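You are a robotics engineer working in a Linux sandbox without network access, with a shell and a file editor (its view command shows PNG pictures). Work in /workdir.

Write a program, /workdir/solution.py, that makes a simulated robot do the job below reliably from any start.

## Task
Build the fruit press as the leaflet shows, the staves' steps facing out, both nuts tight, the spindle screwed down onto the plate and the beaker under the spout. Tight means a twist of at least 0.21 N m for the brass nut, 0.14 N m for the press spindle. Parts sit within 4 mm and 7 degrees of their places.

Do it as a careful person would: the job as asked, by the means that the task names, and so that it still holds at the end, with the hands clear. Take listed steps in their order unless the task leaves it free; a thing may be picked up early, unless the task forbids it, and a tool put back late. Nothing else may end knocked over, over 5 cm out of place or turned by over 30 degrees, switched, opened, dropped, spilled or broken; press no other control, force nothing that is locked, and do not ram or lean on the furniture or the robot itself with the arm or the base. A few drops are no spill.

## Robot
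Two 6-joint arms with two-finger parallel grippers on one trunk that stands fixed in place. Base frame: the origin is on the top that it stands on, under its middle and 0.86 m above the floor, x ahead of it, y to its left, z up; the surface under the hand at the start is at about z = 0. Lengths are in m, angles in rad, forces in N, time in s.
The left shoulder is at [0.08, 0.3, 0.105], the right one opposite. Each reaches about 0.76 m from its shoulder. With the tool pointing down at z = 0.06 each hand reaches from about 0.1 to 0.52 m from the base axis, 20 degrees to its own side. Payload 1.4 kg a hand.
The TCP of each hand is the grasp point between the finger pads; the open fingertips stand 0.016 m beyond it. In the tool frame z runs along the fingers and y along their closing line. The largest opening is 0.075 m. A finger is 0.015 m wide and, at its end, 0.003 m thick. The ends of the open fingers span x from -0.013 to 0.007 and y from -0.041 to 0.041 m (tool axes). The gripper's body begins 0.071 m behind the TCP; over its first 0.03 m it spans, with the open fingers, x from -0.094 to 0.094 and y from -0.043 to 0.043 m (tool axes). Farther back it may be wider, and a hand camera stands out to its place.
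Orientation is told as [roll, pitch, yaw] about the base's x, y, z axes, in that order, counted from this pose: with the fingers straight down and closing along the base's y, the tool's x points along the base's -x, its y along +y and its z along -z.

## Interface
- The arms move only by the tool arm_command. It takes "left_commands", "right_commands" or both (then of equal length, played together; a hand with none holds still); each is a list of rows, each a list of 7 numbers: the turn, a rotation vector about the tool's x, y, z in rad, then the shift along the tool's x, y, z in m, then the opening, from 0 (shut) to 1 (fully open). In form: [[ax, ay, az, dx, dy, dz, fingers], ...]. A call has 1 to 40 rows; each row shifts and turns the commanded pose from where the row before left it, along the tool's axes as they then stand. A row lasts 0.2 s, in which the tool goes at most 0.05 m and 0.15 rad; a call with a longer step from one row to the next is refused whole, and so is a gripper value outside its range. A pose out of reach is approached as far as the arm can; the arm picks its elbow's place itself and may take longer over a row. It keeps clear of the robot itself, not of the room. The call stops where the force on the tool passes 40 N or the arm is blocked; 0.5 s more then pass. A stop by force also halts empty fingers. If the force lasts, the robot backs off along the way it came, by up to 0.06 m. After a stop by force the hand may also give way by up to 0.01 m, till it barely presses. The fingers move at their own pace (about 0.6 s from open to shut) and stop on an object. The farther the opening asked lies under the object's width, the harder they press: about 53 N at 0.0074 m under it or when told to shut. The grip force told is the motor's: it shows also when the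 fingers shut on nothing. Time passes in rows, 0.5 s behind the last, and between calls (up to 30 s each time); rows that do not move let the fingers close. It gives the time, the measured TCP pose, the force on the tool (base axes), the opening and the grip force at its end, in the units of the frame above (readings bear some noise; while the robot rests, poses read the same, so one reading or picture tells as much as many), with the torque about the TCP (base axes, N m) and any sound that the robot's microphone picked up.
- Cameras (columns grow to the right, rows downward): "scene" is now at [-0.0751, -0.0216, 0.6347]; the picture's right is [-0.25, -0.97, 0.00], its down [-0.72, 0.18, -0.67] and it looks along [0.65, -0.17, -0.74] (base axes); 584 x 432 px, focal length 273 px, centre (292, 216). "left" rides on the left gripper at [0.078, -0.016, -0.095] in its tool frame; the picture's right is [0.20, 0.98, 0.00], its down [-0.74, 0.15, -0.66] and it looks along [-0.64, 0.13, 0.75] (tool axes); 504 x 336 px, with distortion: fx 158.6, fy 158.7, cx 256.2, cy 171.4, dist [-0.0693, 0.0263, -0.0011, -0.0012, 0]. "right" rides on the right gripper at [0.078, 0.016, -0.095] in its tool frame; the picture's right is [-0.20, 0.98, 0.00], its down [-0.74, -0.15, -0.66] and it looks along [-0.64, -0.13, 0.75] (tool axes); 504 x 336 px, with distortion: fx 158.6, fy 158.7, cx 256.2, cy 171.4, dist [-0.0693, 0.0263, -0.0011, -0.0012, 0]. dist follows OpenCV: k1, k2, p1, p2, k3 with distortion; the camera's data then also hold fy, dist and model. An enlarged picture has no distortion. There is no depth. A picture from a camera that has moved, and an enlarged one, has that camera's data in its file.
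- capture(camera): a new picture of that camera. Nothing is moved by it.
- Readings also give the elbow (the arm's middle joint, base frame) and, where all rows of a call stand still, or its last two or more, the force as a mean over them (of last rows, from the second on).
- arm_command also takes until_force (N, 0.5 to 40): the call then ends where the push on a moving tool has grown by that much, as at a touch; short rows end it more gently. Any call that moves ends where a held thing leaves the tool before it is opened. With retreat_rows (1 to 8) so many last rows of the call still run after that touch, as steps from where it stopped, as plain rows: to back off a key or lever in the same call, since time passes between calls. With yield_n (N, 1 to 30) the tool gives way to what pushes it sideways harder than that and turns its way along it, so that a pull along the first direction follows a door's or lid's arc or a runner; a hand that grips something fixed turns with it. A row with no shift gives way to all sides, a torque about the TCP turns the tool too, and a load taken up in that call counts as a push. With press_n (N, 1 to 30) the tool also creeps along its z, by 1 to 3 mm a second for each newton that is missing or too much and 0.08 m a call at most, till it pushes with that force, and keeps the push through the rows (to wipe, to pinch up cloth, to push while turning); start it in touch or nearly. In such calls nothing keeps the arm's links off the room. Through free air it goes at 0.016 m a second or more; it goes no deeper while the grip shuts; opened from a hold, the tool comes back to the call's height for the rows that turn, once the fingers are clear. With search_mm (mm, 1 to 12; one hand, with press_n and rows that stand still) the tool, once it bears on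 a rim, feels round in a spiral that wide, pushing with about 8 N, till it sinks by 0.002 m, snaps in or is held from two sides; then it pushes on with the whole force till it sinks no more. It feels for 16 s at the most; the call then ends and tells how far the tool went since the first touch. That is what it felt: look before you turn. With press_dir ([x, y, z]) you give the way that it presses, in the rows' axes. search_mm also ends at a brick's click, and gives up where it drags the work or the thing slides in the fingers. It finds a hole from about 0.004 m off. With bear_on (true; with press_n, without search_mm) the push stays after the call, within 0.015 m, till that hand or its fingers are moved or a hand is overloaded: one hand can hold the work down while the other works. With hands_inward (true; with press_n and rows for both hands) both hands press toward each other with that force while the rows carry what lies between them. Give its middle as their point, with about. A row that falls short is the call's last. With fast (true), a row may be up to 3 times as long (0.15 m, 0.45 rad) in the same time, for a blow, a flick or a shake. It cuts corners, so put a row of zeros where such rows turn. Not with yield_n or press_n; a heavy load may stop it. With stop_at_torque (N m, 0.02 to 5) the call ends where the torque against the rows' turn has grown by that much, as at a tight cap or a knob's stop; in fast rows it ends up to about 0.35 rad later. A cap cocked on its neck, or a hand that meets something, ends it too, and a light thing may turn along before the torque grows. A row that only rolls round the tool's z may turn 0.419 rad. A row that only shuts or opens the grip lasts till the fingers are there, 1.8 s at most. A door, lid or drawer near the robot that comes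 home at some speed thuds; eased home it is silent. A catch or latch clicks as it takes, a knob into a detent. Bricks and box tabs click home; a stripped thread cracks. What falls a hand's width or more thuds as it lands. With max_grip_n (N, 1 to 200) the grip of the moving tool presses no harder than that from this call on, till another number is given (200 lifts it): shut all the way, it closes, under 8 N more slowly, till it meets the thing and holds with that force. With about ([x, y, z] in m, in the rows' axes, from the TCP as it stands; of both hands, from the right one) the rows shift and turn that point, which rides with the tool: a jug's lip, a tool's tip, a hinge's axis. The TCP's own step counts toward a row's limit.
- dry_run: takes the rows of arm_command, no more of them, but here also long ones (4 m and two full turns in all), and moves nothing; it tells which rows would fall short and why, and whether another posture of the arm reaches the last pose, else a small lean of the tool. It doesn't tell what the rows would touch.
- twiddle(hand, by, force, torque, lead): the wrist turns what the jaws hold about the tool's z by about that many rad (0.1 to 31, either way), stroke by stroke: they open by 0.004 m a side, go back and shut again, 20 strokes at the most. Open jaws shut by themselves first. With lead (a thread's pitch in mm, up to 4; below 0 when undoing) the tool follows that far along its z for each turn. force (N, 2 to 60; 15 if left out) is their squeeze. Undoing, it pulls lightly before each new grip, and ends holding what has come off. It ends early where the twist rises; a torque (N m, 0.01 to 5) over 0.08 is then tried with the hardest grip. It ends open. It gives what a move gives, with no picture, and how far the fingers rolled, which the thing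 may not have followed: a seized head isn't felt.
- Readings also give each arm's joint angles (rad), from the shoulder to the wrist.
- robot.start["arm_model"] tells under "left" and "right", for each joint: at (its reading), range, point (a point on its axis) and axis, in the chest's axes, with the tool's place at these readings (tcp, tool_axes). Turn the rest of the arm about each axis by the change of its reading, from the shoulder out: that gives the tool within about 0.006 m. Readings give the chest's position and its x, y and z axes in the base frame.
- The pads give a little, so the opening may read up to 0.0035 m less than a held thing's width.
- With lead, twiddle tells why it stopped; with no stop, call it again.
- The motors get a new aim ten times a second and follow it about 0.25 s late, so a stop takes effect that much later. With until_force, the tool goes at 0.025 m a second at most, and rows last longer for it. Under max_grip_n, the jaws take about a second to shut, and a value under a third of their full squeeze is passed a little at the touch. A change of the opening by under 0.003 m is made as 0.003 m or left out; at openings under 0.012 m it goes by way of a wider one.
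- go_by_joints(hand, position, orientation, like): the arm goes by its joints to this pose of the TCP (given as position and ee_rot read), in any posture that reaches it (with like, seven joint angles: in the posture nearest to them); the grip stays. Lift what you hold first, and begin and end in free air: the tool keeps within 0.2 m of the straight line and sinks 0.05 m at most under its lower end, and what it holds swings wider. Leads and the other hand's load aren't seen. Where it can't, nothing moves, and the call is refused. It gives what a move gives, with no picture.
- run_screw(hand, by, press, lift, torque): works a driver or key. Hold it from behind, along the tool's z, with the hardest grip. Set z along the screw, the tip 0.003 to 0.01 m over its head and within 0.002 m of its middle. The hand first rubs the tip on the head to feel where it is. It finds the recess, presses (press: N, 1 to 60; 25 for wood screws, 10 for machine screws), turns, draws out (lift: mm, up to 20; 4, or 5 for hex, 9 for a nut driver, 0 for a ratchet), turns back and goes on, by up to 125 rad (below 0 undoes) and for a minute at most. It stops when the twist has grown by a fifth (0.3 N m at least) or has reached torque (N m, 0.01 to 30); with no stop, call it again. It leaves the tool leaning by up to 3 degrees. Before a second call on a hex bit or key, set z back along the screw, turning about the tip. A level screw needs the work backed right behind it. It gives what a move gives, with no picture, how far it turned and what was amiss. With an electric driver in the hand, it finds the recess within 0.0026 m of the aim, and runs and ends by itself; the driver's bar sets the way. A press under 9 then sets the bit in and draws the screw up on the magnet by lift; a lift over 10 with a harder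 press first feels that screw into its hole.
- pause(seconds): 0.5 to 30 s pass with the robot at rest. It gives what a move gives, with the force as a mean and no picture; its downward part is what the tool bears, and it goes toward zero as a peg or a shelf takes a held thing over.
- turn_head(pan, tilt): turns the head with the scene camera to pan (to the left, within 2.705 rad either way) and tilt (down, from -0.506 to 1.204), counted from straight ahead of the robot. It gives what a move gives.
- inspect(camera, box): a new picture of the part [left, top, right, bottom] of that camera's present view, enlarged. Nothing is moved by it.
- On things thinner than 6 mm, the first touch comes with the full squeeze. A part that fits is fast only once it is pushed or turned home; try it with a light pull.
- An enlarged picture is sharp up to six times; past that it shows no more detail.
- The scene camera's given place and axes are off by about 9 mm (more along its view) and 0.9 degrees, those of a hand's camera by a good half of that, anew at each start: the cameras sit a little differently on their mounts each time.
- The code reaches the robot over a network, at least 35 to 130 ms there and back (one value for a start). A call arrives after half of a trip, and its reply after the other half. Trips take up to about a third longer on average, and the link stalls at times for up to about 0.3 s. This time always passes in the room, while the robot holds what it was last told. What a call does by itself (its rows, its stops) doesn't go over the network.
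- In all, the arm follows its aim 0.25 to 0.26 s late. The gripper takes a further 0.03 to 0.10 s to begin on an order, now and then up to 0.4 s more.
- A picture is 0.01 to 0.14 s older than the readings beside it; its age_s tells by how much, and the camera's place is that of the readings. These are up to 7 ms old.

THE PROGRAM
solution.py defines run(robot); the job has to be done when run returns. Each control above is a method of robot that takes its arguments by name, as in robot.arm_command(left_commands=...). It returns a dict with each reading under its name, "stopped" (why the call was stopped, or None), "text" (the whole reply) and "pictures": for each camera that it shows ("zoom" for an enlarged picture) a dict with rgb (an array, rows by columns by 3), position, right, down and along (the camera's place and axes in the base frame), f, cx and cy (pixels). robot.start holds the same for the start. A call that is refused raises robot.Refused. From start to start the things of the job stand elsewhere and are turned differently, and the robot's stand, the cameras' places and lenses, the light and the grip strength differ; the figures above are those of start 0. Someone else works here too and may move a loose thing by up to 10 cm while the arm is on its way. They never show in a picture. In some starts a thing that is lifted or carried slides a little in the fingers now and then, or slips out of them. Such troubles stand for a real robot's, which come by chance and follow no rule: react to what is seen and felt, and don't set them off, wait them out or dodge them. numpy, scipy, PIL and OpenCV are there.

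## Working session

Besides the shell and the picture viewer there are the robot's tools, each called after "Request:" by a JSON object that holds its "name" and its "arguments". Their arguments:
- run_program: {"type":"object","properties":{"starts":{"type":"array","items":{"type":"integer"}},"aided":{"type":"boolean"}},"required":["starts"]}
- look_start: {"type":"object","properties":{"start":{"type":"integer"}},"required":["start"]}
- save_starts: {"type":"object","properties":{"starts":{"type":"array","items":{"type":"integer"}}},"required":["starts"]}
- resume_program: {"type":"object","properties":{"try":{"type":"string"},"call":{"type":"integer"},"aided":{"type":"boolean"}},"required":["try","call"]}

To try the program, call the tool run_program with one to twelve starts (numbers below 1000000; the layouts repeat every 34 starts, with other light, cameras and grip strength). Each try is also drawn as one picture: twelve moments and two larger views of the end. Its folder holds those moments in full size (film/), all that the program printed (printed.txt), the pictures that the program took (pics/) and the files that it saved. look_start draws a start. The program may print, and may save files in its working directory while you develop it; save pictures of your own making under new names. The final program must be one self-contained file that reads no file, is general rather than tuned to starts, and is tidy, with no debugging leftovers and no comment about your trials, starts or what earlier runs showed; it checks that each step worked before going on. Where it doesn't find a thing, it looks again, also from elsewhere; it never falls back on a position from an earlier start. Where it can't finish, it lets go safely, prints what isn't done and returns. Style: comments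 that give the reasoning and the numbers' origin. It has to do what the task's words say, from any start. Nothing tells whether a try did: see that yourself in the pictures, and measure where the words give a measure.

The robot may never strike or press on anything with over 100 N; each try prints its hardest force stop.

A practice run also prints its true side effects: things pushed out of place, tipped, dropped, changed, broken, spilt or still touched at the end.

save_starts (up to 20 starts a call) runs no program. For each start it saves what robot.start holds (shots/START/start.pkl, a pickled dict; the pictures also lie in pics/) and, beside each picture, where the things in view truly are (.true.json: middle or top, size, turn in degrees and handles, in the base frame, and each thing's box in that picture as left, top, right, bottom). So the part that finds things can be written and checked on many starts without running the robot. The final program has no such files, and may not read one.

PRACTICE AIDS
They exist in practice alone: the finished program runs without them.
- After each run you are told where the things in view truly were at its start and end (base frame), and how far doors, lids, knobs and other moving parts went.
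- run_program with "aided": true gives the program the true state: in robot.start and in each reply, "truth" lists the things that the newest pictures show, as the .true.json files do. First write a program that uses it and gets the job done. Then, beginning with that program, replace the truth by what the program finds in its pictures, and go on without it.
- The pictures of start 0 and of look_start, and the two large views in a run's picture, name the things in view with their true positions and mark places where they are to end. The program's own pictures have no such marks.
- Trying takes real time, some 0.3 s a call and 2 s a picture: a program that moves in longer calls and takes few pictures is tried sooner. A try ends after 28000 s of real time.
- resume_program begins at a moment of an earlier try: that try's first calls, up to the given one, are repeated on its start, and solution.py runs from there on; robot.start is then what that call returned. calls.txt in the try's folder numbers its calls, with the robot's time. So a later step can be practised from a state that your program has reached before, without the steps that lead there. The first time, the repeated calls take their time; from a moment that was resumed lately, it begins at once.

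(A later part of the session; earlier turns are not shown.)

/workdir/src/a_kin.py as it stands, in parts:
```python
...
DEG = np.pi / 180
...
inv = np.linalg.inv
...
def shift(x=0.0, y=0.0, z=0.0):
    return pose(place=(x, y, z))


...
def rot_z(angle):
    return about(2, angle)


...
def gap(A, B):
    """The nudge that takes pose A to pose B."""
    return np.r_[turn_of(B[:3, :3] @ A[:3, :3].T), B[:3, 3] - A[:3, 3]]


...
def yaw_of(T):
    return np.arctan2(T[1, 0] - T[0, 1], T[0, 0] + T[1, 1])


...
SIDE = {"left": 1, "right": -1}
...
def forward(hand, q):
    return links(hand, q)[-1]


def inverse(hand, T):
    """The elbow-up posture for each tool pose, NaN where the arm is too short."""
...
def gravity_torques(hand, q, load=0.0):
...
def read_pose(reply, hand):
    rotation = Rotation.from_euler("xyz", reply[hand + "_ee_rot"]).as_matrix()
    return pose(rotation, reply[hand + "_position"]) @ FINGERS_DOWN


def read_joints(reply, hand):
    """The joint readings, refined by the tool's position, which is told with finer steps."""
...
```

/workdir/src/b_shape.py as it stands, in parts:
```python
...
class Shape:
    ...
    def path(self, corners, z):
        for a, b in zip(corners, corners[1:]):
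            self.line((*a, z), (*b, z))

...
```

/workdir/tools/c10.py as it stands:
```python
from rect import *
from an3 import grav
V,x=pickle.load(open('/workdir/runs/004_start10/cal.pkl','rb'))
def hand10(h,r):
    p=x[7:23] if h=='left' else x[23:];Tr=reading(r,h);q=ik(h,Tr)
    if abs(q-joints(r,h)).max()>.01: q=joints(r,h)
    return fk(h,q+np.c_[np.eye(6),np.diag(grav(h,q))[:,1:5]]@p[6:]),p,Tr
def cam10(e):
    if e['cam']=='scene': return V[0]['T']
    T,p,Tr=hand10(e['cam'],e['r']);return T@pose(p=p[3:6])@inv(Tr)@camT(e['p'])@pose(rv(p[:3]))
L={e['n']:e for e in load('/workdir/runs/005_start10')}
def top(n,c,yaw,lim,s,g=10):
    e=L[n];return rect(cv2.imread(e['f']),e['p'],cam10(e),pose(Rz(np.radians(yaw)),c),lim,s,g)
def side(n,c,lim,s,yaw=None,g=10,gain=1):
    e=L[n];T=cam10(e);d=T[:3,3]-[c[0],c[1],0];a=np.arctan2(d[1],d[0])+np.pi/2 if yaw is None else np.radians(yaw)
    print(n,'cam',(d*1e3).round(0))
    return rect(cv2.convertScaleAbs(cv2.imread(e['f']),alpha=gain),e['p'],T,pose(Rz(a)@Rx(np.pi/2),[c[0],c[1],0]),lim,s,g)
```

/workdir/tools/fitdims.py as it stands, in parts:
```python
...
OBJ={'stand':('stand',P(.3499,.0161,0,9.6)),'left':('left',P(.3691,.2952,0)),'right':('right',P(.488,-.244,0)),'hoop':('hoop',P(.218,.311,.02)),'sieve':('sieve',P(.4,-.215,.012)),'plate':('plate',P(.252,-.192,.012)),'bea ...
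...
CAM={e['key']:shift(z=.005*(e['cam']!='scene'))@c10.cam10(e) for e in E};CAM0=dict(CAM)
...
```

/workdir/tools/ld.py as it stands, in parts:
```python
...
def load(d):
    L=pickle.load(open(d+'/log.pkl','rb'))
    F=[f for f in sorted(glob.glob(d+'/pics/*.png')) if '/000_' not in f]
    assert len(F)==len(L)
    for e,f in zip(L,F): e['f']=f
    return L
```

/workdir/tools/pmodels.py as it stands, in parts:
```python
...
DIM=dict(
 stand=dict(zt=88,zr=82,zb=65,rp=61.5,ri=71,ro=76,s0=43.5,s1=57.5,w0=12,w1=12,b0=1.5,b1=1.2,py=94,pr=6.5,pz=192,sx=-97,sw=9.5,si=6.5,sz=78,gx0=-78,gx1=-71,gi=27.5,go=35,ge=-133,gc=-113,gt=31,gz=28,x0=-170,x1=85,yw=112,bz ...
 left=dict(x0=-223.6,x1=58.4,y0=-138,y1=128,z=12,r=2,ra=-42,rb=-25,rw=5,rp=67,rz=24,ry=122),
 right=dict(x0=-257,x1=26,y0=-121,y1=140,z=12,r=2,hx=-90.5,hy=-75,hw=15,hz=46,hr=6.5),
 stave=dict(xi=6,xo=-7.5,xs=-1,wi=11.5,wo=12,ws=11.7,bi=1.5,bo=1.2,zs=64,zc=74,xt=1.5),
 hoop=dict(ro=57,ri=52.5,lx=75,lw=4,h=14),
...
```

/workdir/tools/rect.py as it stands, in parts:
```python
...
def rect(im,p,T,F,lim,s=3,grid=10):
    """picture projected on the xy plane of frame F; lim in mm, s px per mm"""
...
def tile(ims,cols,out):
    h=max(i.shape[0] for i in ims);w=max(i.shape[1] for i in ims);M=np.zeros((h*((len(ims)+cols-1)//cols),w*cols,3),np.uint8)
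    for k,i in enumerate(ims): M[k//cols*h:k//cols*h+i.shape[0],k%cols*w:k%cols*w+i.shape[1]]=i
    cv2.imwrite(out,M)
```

View /workdir/v/a.png

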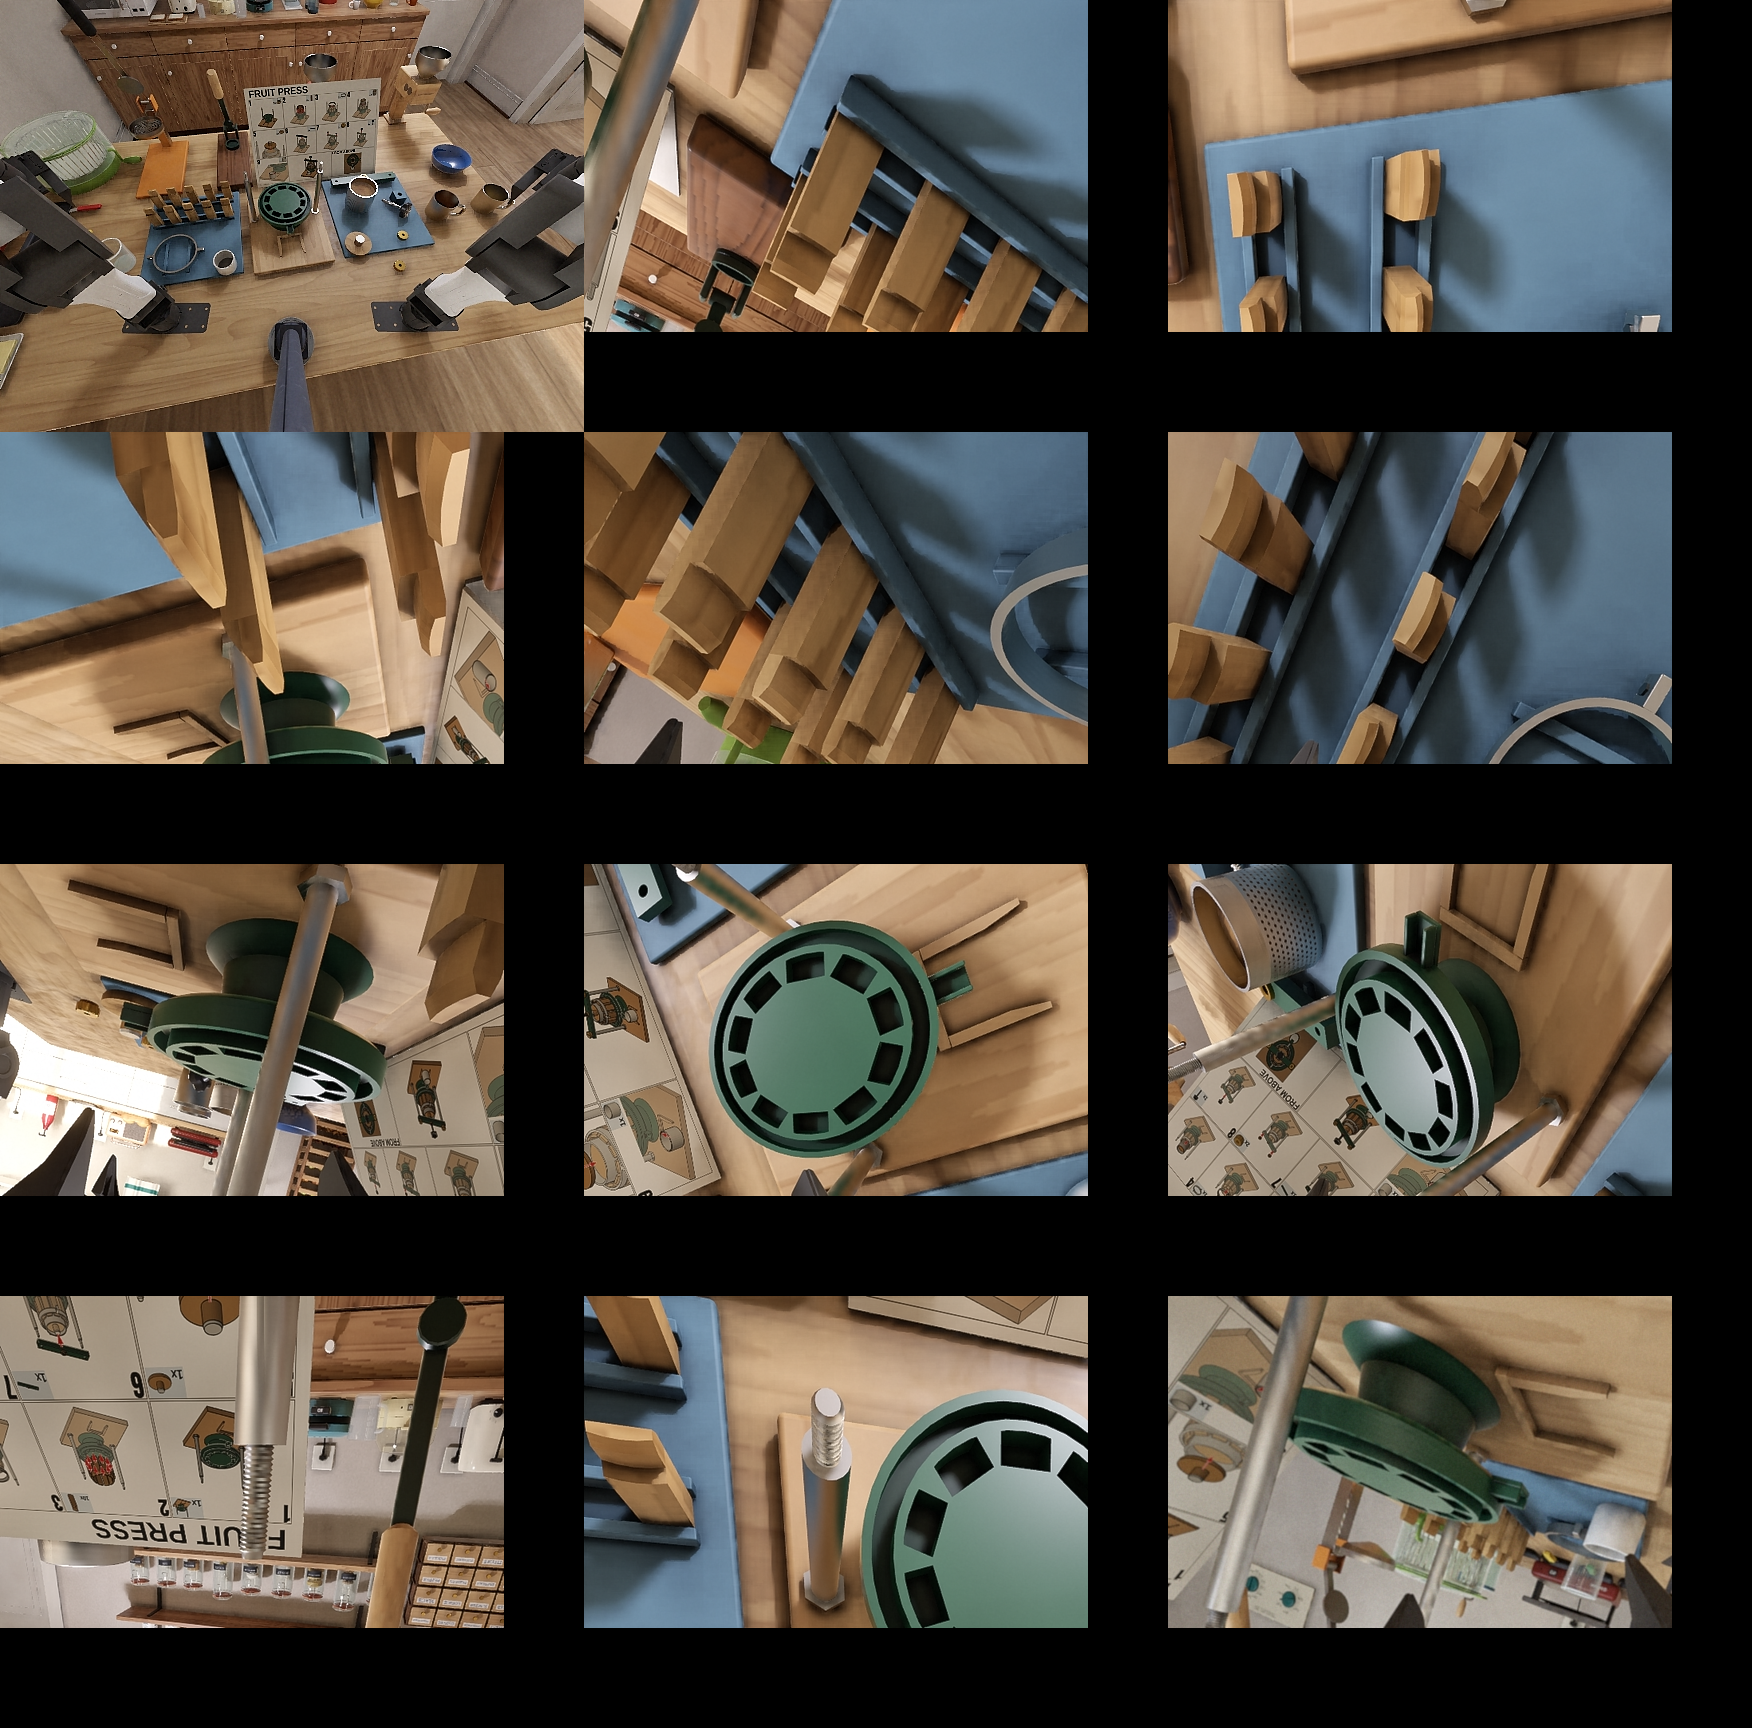

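View /workdir/v/b.png

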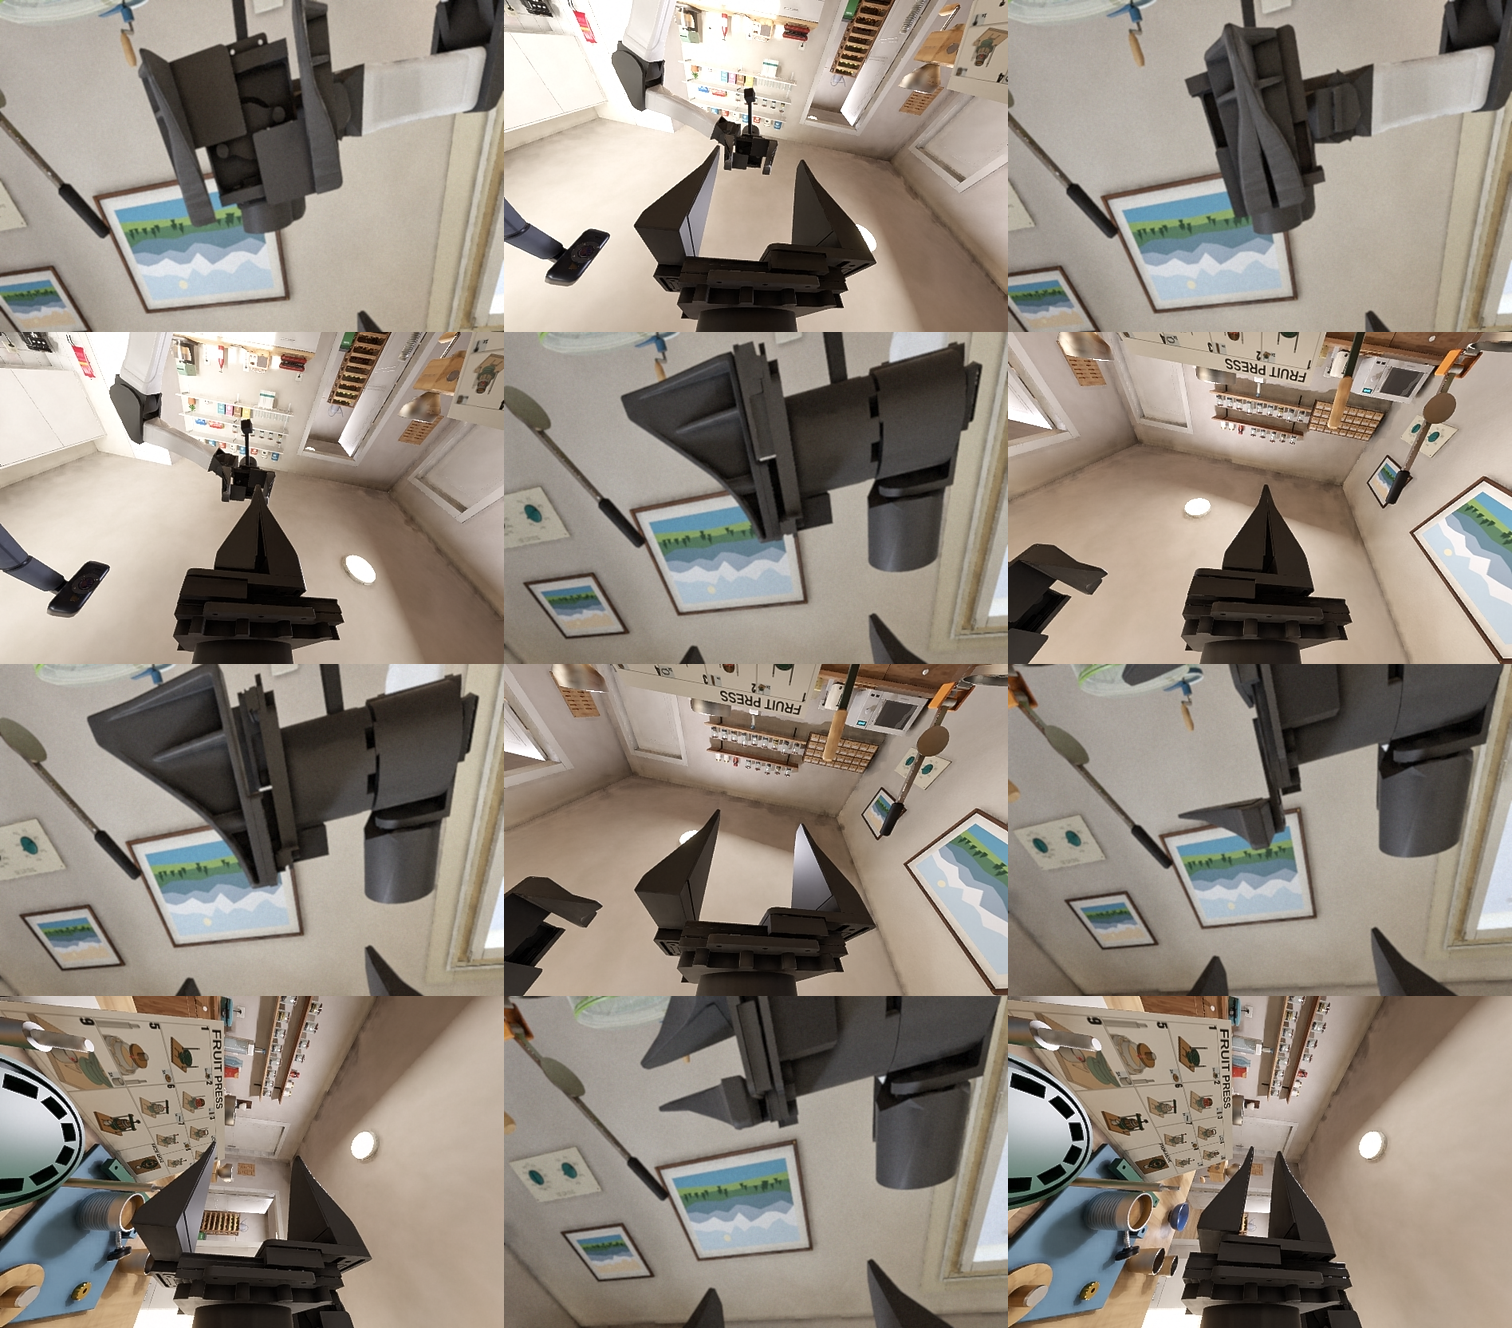

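```bash
cd /workdir; export OMP_NUM_THREADS=1; cat tools/rect.py | head -30; python3 -c "
import json,glob,collections,sys
sys.path.insert(0,'tools')
S=collections.defaultdict(set)
for f in glob.glob('shots/*/pics/000_scene.true.json'):
    for t in json.load(open(f))['things']: S[t['name']].add(tuple(t['size']))
print(dict(S))
import cv2,numpy as np,pickle
ims=[]
for k in (0,1,2,3,4,5,6,7,8,11,12,13):
    s=pickle.load(open(f'shots/{k}/start.pkl','rb'));ims.append(s['pictures']['scene']['rgb'][40:400,:,::-1])
cv2.imwrite('v/a.png',np.vstack([np.hstack(ims[i:i+3]) for i in range(0,12,3)]))
"
python3 - <<'E'
import pickle,numpy as np
exec(open('/workdir/src/a_kin.py').read())
np.set_printoptions(precision=4,suppress=True,linewidth=200)
for st in(4,10,14):
  L=pickle.load(open(f'/workdir/runs/004_start{st}/log.pkl','rb'))
  for h in SIDE:
    E=[e for e in L if e['cam']==h][::2]
    Q=np.array([e['Q'][h] for e in E]);q=np.array([read_joints(e['r'],h) for e in E])
    G=np.array([gravity_torques(h,a) for a in q]);d=np.diff(Q,axis=0);e=(q-Q)[1:]
    out=[]
    for j in range(6):
        m=abs(d[:,j])>.08;A=np.c_[np.ones(m.sum()),np.sign(d[m,j]),G[1:][m,j]];c=np.linalg.lstsq(A,e[m,j],rcond=None)[0];out.append([*c,(e[m,j]-A@c).std()])
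    print(st,h,abs(gap(forward(h,q[3]),read_pose(E[3]['r'],h))).max(),abs(inverse(h,forward(h,q))-q).max());print(np.array(out).T)
print(E[3]['r'])
E
```

```text
from sfm import *
def rect(im,p,T,F,lim,s=3,grid=10):
    """picture projected on the xy plane of frame F; lim in mm, s px per mm"""
    u,v=np.meshgrid(np.arange(lim[0],lim[1],1/s),np.arange(lim[3],lim[2],-1/s))
    M=inv(T)@F;Y=np.stack([u,v,0*u],-1)*1e-3@M[:3,:3].T+M[:3,3]
    o=cv2.remap(im,(Y[...,0]/Y[...,2]*p['f']+p['cx']-.5).astype('f4'),(Y[...,1]/Y[...,2]*p['f']+p['cy']-.5).astype('f4'),cv2.INTER_CUBIC)
    g=o.copy()
    for a in range(int(np.ceil(lim[0]/grid))*grid,lim[1],grid):
        c=int((a-lim[0])*s);cv2.line(g,(c,0),(c,9999),(255,255,0) if a%(5*grid) else (0,0,255))
    for a in range(int(np.ceil(lim[2]/grid))*grid,lim[3],grid):
        c=int((lim[3]-a)*s);cv2.line(g,(0,c),(9999,c),(255,255,0) if a%(5*grid) else (0,0,255))
    o=cv2.addWeighted(o,.7,g,.3,0);st=grid*(1 if grid*s>=30 else 2 if grid*s>=15 else 5)
    for a in range(int(np.ceil(lim[0]/st))*st,lim[1],st): cv2.putText(o,str(a),(int((a-lim[0])*s)-8,10),0,.33,(0,255,255))
    for a in range(int(np.ceil(lim[2]/st))*st,lim[3],st): cv2.putText(o,str(a),(0,int((lim[3]-a)*s)+3),0,.33,(0,255,255))
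    return o
def proj(p,T,X):
    Y=(np.atleast_2d(X)-T[:3,3])@T[:3,:3];return np.c_[Y[:,:2]/Y[:,2:]*p['f']+[p['cx'],p['cy']],Y[:,2]]
def best(V,X,dirn,k=1,pw=2):
    o=[]
    for v in V:
        if v['n']<60: continue
        d=v['T'][:3,3]-np.mean(np.atleast_2d(X),0);r=np.linalg.norm(d)
        for e in v['pics']:
            u=proj(e['p'],v['T'],X);W,H=(584,432) if v['cam']=='scene' else (504,332)
            if (u[:,2]>0).all() and (u[:,:2]>0).all() and (u[:,:2]<[W,H]).all() and (v['cam']=='scene' or (u[:,1]<e['p']['cy']).all()): o.append((e['p']['f']/r*max(0,d@dirn/r)**pw,v,e,d/r))
    return sorted(o,key=lambda a:-a[0])[:k]
def tile(ims,cols,out):
    h=max(i.shape[0] for i in ims);w=max(i.shape[1] for i in ims);M=np.zeros((h*((len(ims)+cols-1)//cols),w*cols,3),np.uint8)
    for k,i in enumerate(ims): M[k//cols*h:k//cols*h+i.shape[0],k%cols*w:k%cols*w+i.shape[1]]=i
    cv2.imwrite(out,M)
{'press stand': {(0.224, 0.255, 0.219)}, 'oak stave': {(0.024, 0.015, 0.08)}, 'steel hoop': {(0.15, 0.114, 0.014)}, 'mash sieve': {(0.083, 0.083, 0.082)}, 'press plate': {(0.075, 0.075, 0.034)}, 'press beam': {(0.216, 0.028, 0.024)}, 'juice beaker': {(0.054, 0.054, 0.044)}}
4 left 0.0018323033413422324 6.661338147750939e-16
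[[-0.0011 -0.0012 -0.0131  0.0038 -0.0019 -0.0002]
 [-0.0029 -0.0056 -0.0094 -0.0071 -0.0074 -0.0064]
 [ 0.     -0.0001  0.0027 -0.0009  0.0049  0.    ]
 [ 0.0041  0.0039  0.0037  0.0041  0.0039  0.0046]]
4 right 0.0006377020125983145 9.992007221626409e-16
[[ 0.0013 -0.0026  0.0446  0.0035  0.0016 -0.0017]
 [-0.0021 -0.0049 -0.0099 -0.0083 -0.0069 -0.0086]
 [ 0.     -0.0008 -0.0081 -0.0017 -0.0023  0.    ]
 [ 0.005   0.0036  0.0041  0.0051  0.0036  0.0061]]
10 left 0.0014914273829871555 8.881784197001252e-16
[[ 0.0028 -0.0002 -0.0077  0.005  -0.0005  0.0051]
 [-0.0026 -0.0059 -0.0085 -0.0084 -0.0061 -0.0065]
 [ 0.     -0.0001  0.0011 -0.002   0.0159 -0.    ]
 [ 0.0085  0.0056  0.0079  0.005   0.0052  0.0075]]
10 right 0.0009000513030454647 6.661338147750939e-16
[[-0.0013  0.0031 -0.0251  0.0019  0.001  -0.0016]
 [-0.0042 -0.0052 -0.0087 -0.0068 -0.0079 -0.0064]
 [ 0.     -0.0006  0.0042  0.0023  0.0013  0.    ]
 [ 0.006   0.0054  0.0064  0.0065  0.0043  0.0058]]
14 left 0.0014751399657305594 6.661338147750939e-16
[[ 0.0006  0.0023 -0.0324  0.0068  0.0003  0.0015]
 [-0.0039 -0.0069 -0.0099 -0.0074 -0.0086 -0.0073]
 [ 0.     -0.0006  0.006  -0.0024  0.0104 -0.    ]
 [ 0.0056  0.0039  0.0066  0.0052  0.0055  0.0077]]
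14 right 0.0012311870759630199 8.881784197001252e-16
[[ 0.0018  0.0009 -0.0427  0.0016  0.0001  0.0021]
 [-0.0052 -0.0054 -0.0083 -0.0076 -0.0084 -0.0089]
 [ 0.     -0.0002  0.0081  0.0048  0.0058  0.    ]
 [ 0.0058  0.0069  0.0082  0.0057  0.0034  0.0059]]
{'stopped': None, 'text': "time: 176.2\nleft_position: [0.2276, 0.5124, 0.2075]\nleft_ee_rot: [0.007, -0.44, 0.906]\nleft_force: [1.0, -1.6, -1.7]\nleft_wrist_torque: [0.03, 0.0, 0.05]\nleft_width: 0.075\nleft_gripper_force: 0.0\nleft_joint angles: [-0.899, -0.195, 0.0, 1.686, 1.211, 1.581, 0.007]\nleft_elbow: [0.04, 0.2749, 0.3639]\nright_position: [0.1784, -0.339, 0.1751]\nright_ee_rot: [-0.103, -0.168, 0.251]\nright_force: [0.9, -0.6, 0.7]\nright_wrist_torque: [-0.02, -0.01, 0.0]\nright_width: 0.075\nright_gripper_force: 0.2\nright_joint angles: [-0.141, -0.559, 0.0, 2.007, 1.497, 1.602, -0.386]\nright_elbow: [-0.0591, -0.2831, 0.3289]\nright joints allow a turn about the tool's z of: [1.745, -0.698]\nchest position: [0.0001, -0.0, 0.105]\nchest axes: [[1.0, 0.0, 0.0], [0.0, 1.0, 0.0], [0.0, 0.0, 1.0]]\nhead pan, tilt: [-0.002, 0.951]", 'time': 176.2, 'left_position': [0.2276, 0.5124, 0.2075], 'left_ee_rot': [0.007, -0.44, 0.906], 'left_force': [1.0, -1.6, -1.7], 'left_wrist_torque': [0.03, 0.0, 0.05], 'left_width': 0.075, 'left_gripper_force': 0.0, 'left_joint angles': [-0.899, -0.195, 0.0, 1.686, 1.211, 1.581, 0.007], 'left_elbow': [0.04, 0.2749, 0.3639], 'right_position': [0.1784, -0.339, 0.1751], 'right_ee_rot': [-0.103, -0.168, 0.251], 'right_force': [0.9, -0.6, 0.7], 'right_wrist_torque': [-0.02, -0.01, 0.0], 'right_width': 0.075, 'right_gripper_force': 0.2, 'right_joint angles': [-0.141, -0.559, 0.0, 2.007, 1.497, 1.602, -0.386], 'right_elbow': [-0.0591, -0.2831, 0.3289], "right joints allow a turn about the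 tool's z of": [1.745, -0.698], 'chest position': [0.0001, -0.0, 0.105], 'chest axes': [[1.0, 0.0, 0.0], [0.0, 1.0, 0.0], [0.0, 0.0, 1.0]], 'head pan, tilt': [-0.002, 0.951]}
```

View /workdir/v/a.png

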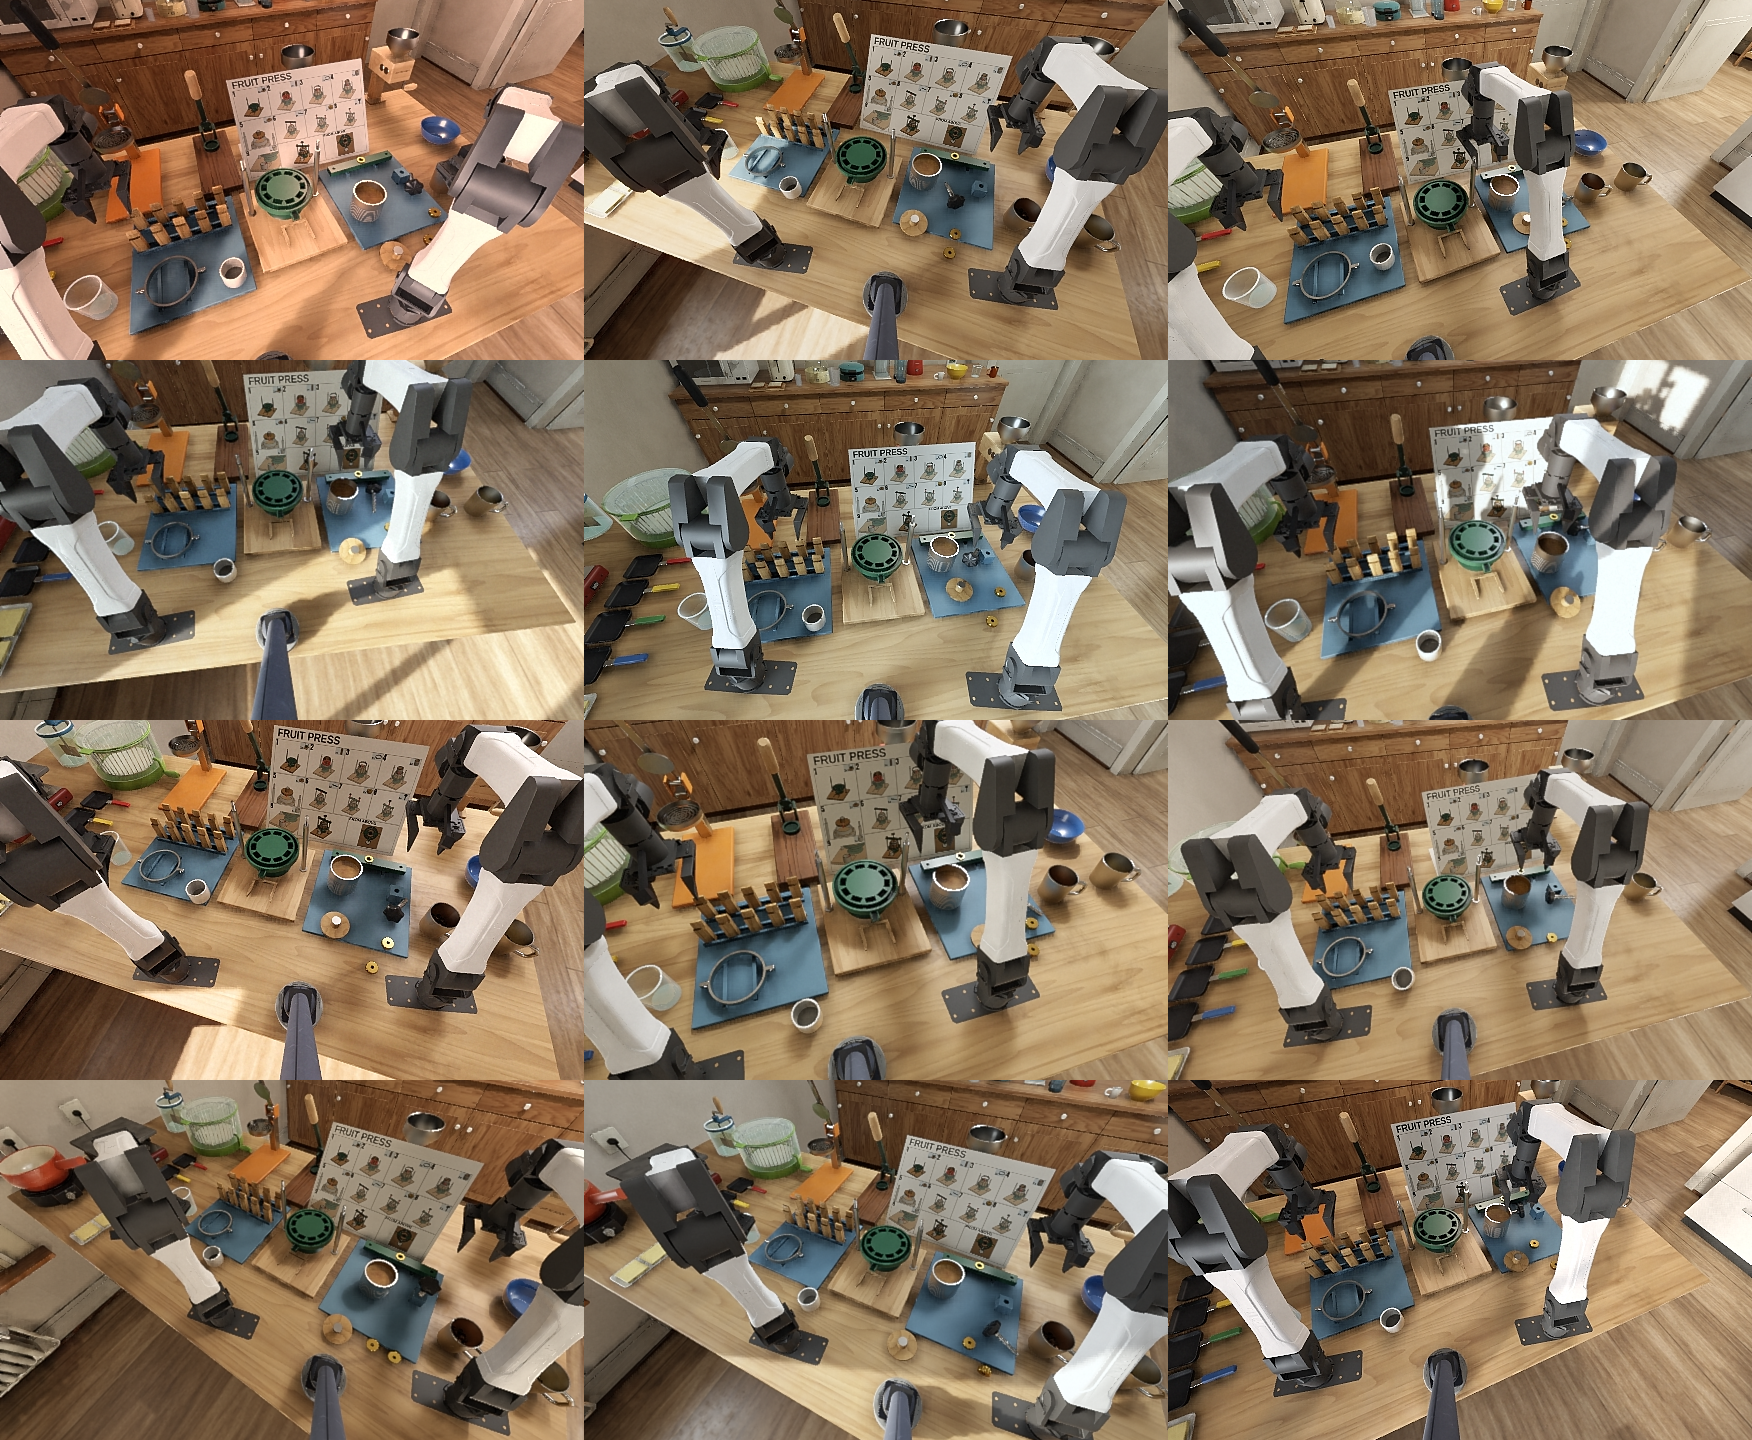

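```bash
cd /workdir; export OMP_NUM_THREADS=1; cat > tools/an5.py <<'E'
import sys;sys.path.insert(0,'/workdir/tools')
import rect as RC
from fitdims import *
e=E[0];im=cv2.convertScaleAbs(cv2.imread(e['f']),alpha=1.3);C=CAM[e['key']];F=OBJ['left'][1]
print((inv(F)@OBJ['stand'][1])[:3,3],(inv(F)@OBJ['right'][1])[:3,3],(inv(F)@C)[:3,3])
a=RC.rect(im,e['p'],C,F,[-400,500,-900,400],.8,50)
b=cv2.resize(im[40:260,130:520],None,fx=3,fy=3,interpolation=cv2.INTER_CUBIC)
RC.tile([a,b],2,'/workdir/v/a.png')
o=cv2.imread('/workdir/v/a.png');cv2.imwrite('/workdir/v/a.png',np.hstack([o[:,:720],o[:,1170:]]))
E
python3 tools/an5.py
```

```text
[-0.06 -0.27  0.  ] [ 0.03 -0.55 -0.  ] [-0.49 -0.22  0.62]
```

View /workdir/v/a.png

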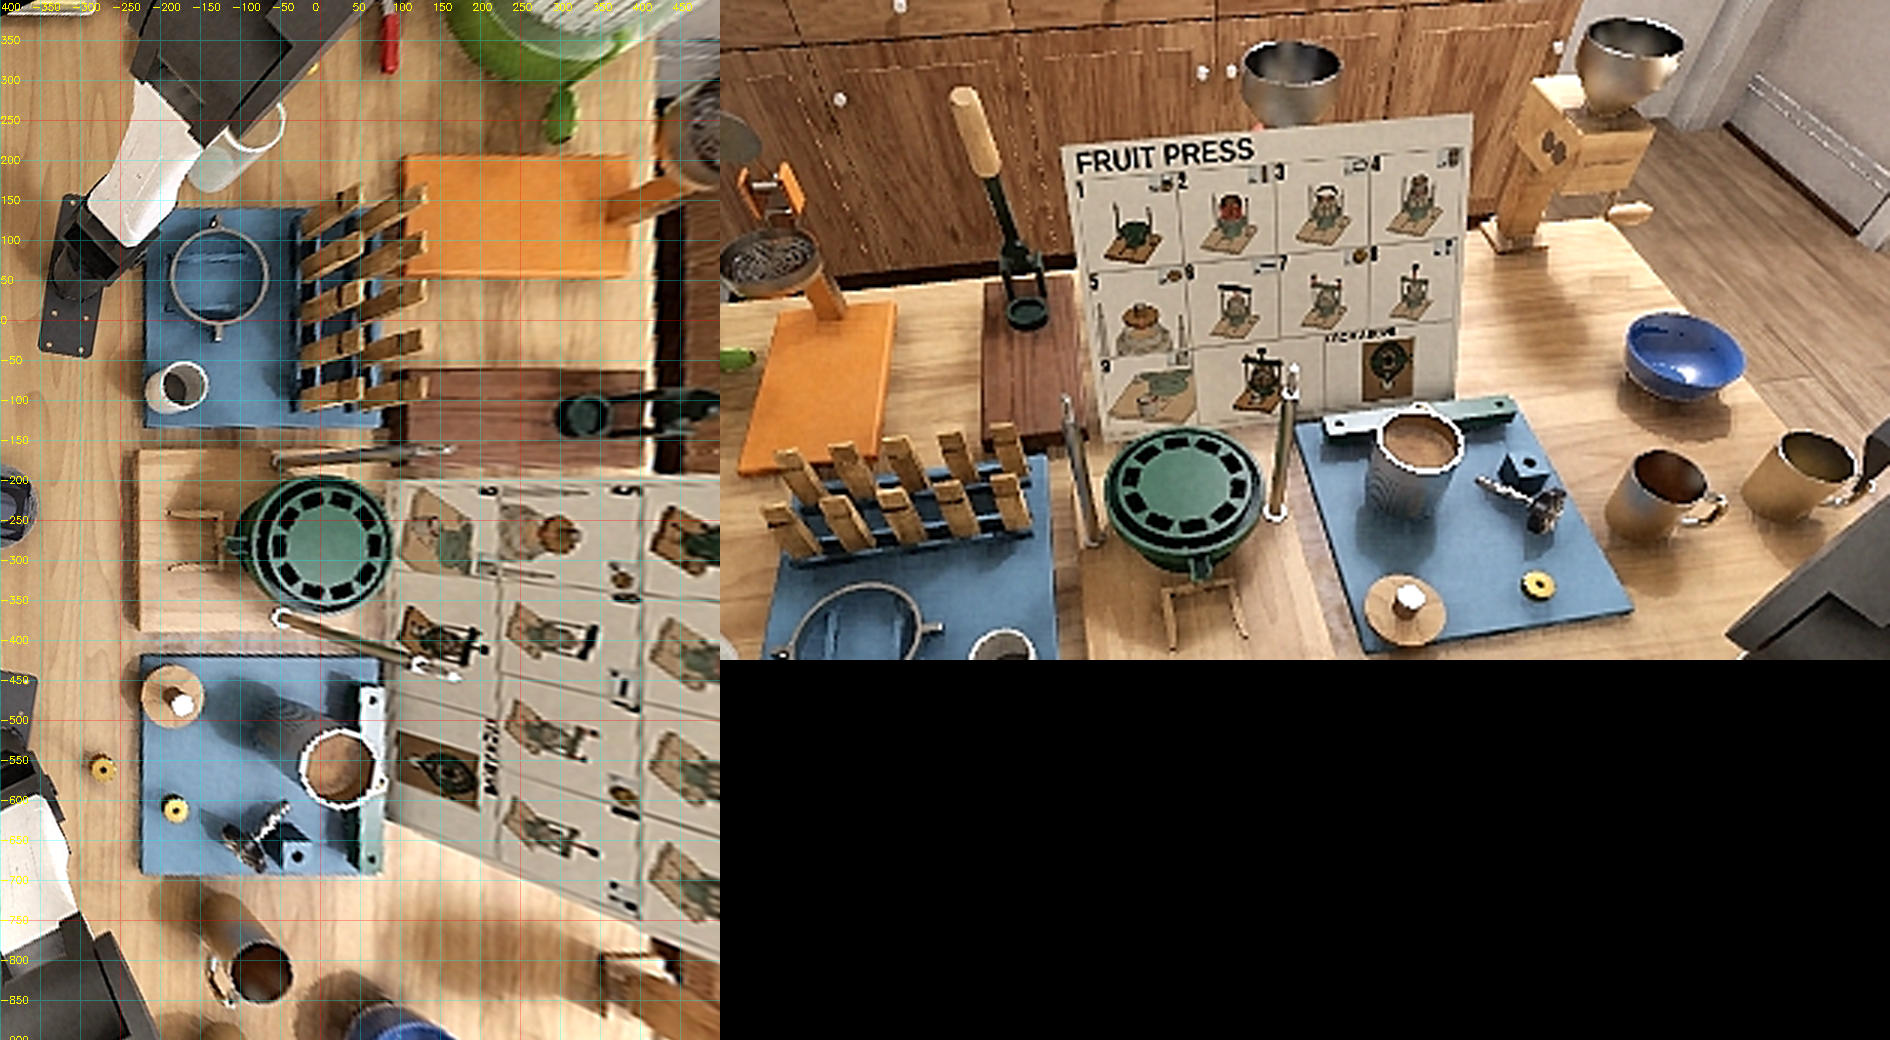

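```bash
cd /workdir; export OMP_NUM_THREADS=1; cat > tools/an5.py <<'E'
import sys;sys.path.insert(0,'/workdir/tools')
import rect as RC
from fitdims import *
e=E[0];C=inv(OBJ['left'][1])@CAM[e['key']];p=e['p']
ray=lambda u,v:C[:3,:3]@[(u-p['cx'])/p['f'],(v-p['cy'])/p['f'],1]
for uv in[((1103-720)/3+130,441/3+40),((1455-720)/3+130,401/3+40)]:
    r=ray(*uv);print((C[:3,3]-r*C[2,3]/r[2])*1e3)
for z in(.26,.28,.3,.32):
    print([(C[:3,3]+ray(*uv)*(z-C[2,3])/ray(*uv)[2])*1e3 for uv in[(243.3,88.3),(380.7,78)]])
for k in OBJ: M=inv(OBJ['left'][1])@OBJ[k][1];print(k,M[:3,3]*1e3,round(yaw_of(M)/DEG,2))
print(DIM['right'],DIM['left'])
L=load('/workdir/runs/005_start10');N={e['n']:e for e in E if '005' in e['f']}
R=lambda n,F,lim,s:RC.rect(cv2.convertScaleAbs(cv2.imread(N[n]['f']),alpha=1.5),N[n]['p'],CAM[N[n]['key']],F,lim,s)
a=[R(n,OBJ['left'][1]@shift(z=.02),[-230,-70,-45,125],3) for n in(35,38,41)]+[R(n,OBJ['right'][1]@shift(z=.022)@rot_z(-np.pi/2),[-120,120,-50,50],2.1) for n in(83,86)]+[cv2.convertScaleAbs(cv2.imread(N[n]['f']),alpha=1.5) for n in(83,86,104,107)]+[cv2.convertScaleAbs(cv2.imread(e['f']),alpha=2) for e in L if e['n'] in(133,138,158)]
RC.tile(a,3,'/workdir/v/a.png')
E
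python3 tools/an5.py
```

```text
[  85.06 -198.8     0.  ]
[  78.49 -622.86    0.  ]
[array([ 241.73, -199.85,  260.  ]), array([ 234.24, -624.1 ,  260.  ])]
[array([ 201.51, -200.86,  280.  ]), array([ 194.42, -601.86,  280.  ])]
[array([ 161.28, -201.88,  300.  ]), array([ 154.61, -579.62,  300.  ])]
[array([ 121.06, -202.9 ,  320.  ]), array([ 114.8 , -557.38,  320.  ])]
stand [ -64.9  -272.73    0.  ] 0.33
left [-0. -0.  0.] 0.0
right [  29.84 -553.29   -0.02] -0.34
hoop [-146.5    40.07   20.01] -0.1
sieve [ -52.66 -509.18   11.99] 0.04
plate [-195.55 -461.44   12.  ] 0.11
beam [  29.36 -551.66   21.99] -0.28
beaker [-199.54  -93.07   12.  ] 0.12
nut [-193.17 -596.43   11.99] 0.13
nut2 [-275.94 -553.99   -0.01] 0.13
s0 [-33.51 104.01  12.  ] -0.01
s1 [-33.5   52.01  12.  ] -0.01
s2 [-33.5    0.01  12.  ] -0.02
s3 [-33.5  -52.02  12.  ] 0.0
s4 [ -33.48 -104.02   12.  ] -0.01
s5 [ 33.49 104.    12.  ] -0.0
s6 [33.5 52.  12. ] -0.0
s7 [33.5  0.  12. ] -0.01
s8 [ 33.49 -52.    12.  ] -0.01
s9 [  33.51 -104.     12.  ] -0.03
{'x0': np.float64(-263.898819057761), 'x1': np.float64(23.03575901201549), 'y0': np.float64(-132.79286771551614), 'y1': np.float64(135.2620029071644), 'z': np.float64(11.999970306999332), 'r': np.float64(1.0360734241551286), 'hx': np.float64(-92.68826276643328), 'hy': np.float64(-83.53983921795957), 'hw': np.float64(16.815667949243394), 'hz': np.float64(46.98092565785196), 'hr': np.float64(6.575446675535175)} {'x0': np.float64(-223.32819770701883), 'x1': np.float64(66.37327322047958), 'y0': np.float64(-134.73710692511796), 'y1': np.float64(134.36019665670884), 'z': np.float64(12.000003739225164), 'r': np.float64(2.160386558057949), 'ra': np.float64(-42.151523717359716), 'rb': np.float64(-24.45556589781612), 'rw': np.float64(5.447581660208022), 'rp':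 np.float64(66.9999962963612), 'rz': np.float64(23.91062712278618), 'ry': np.float64(118.03754576177373)}
```

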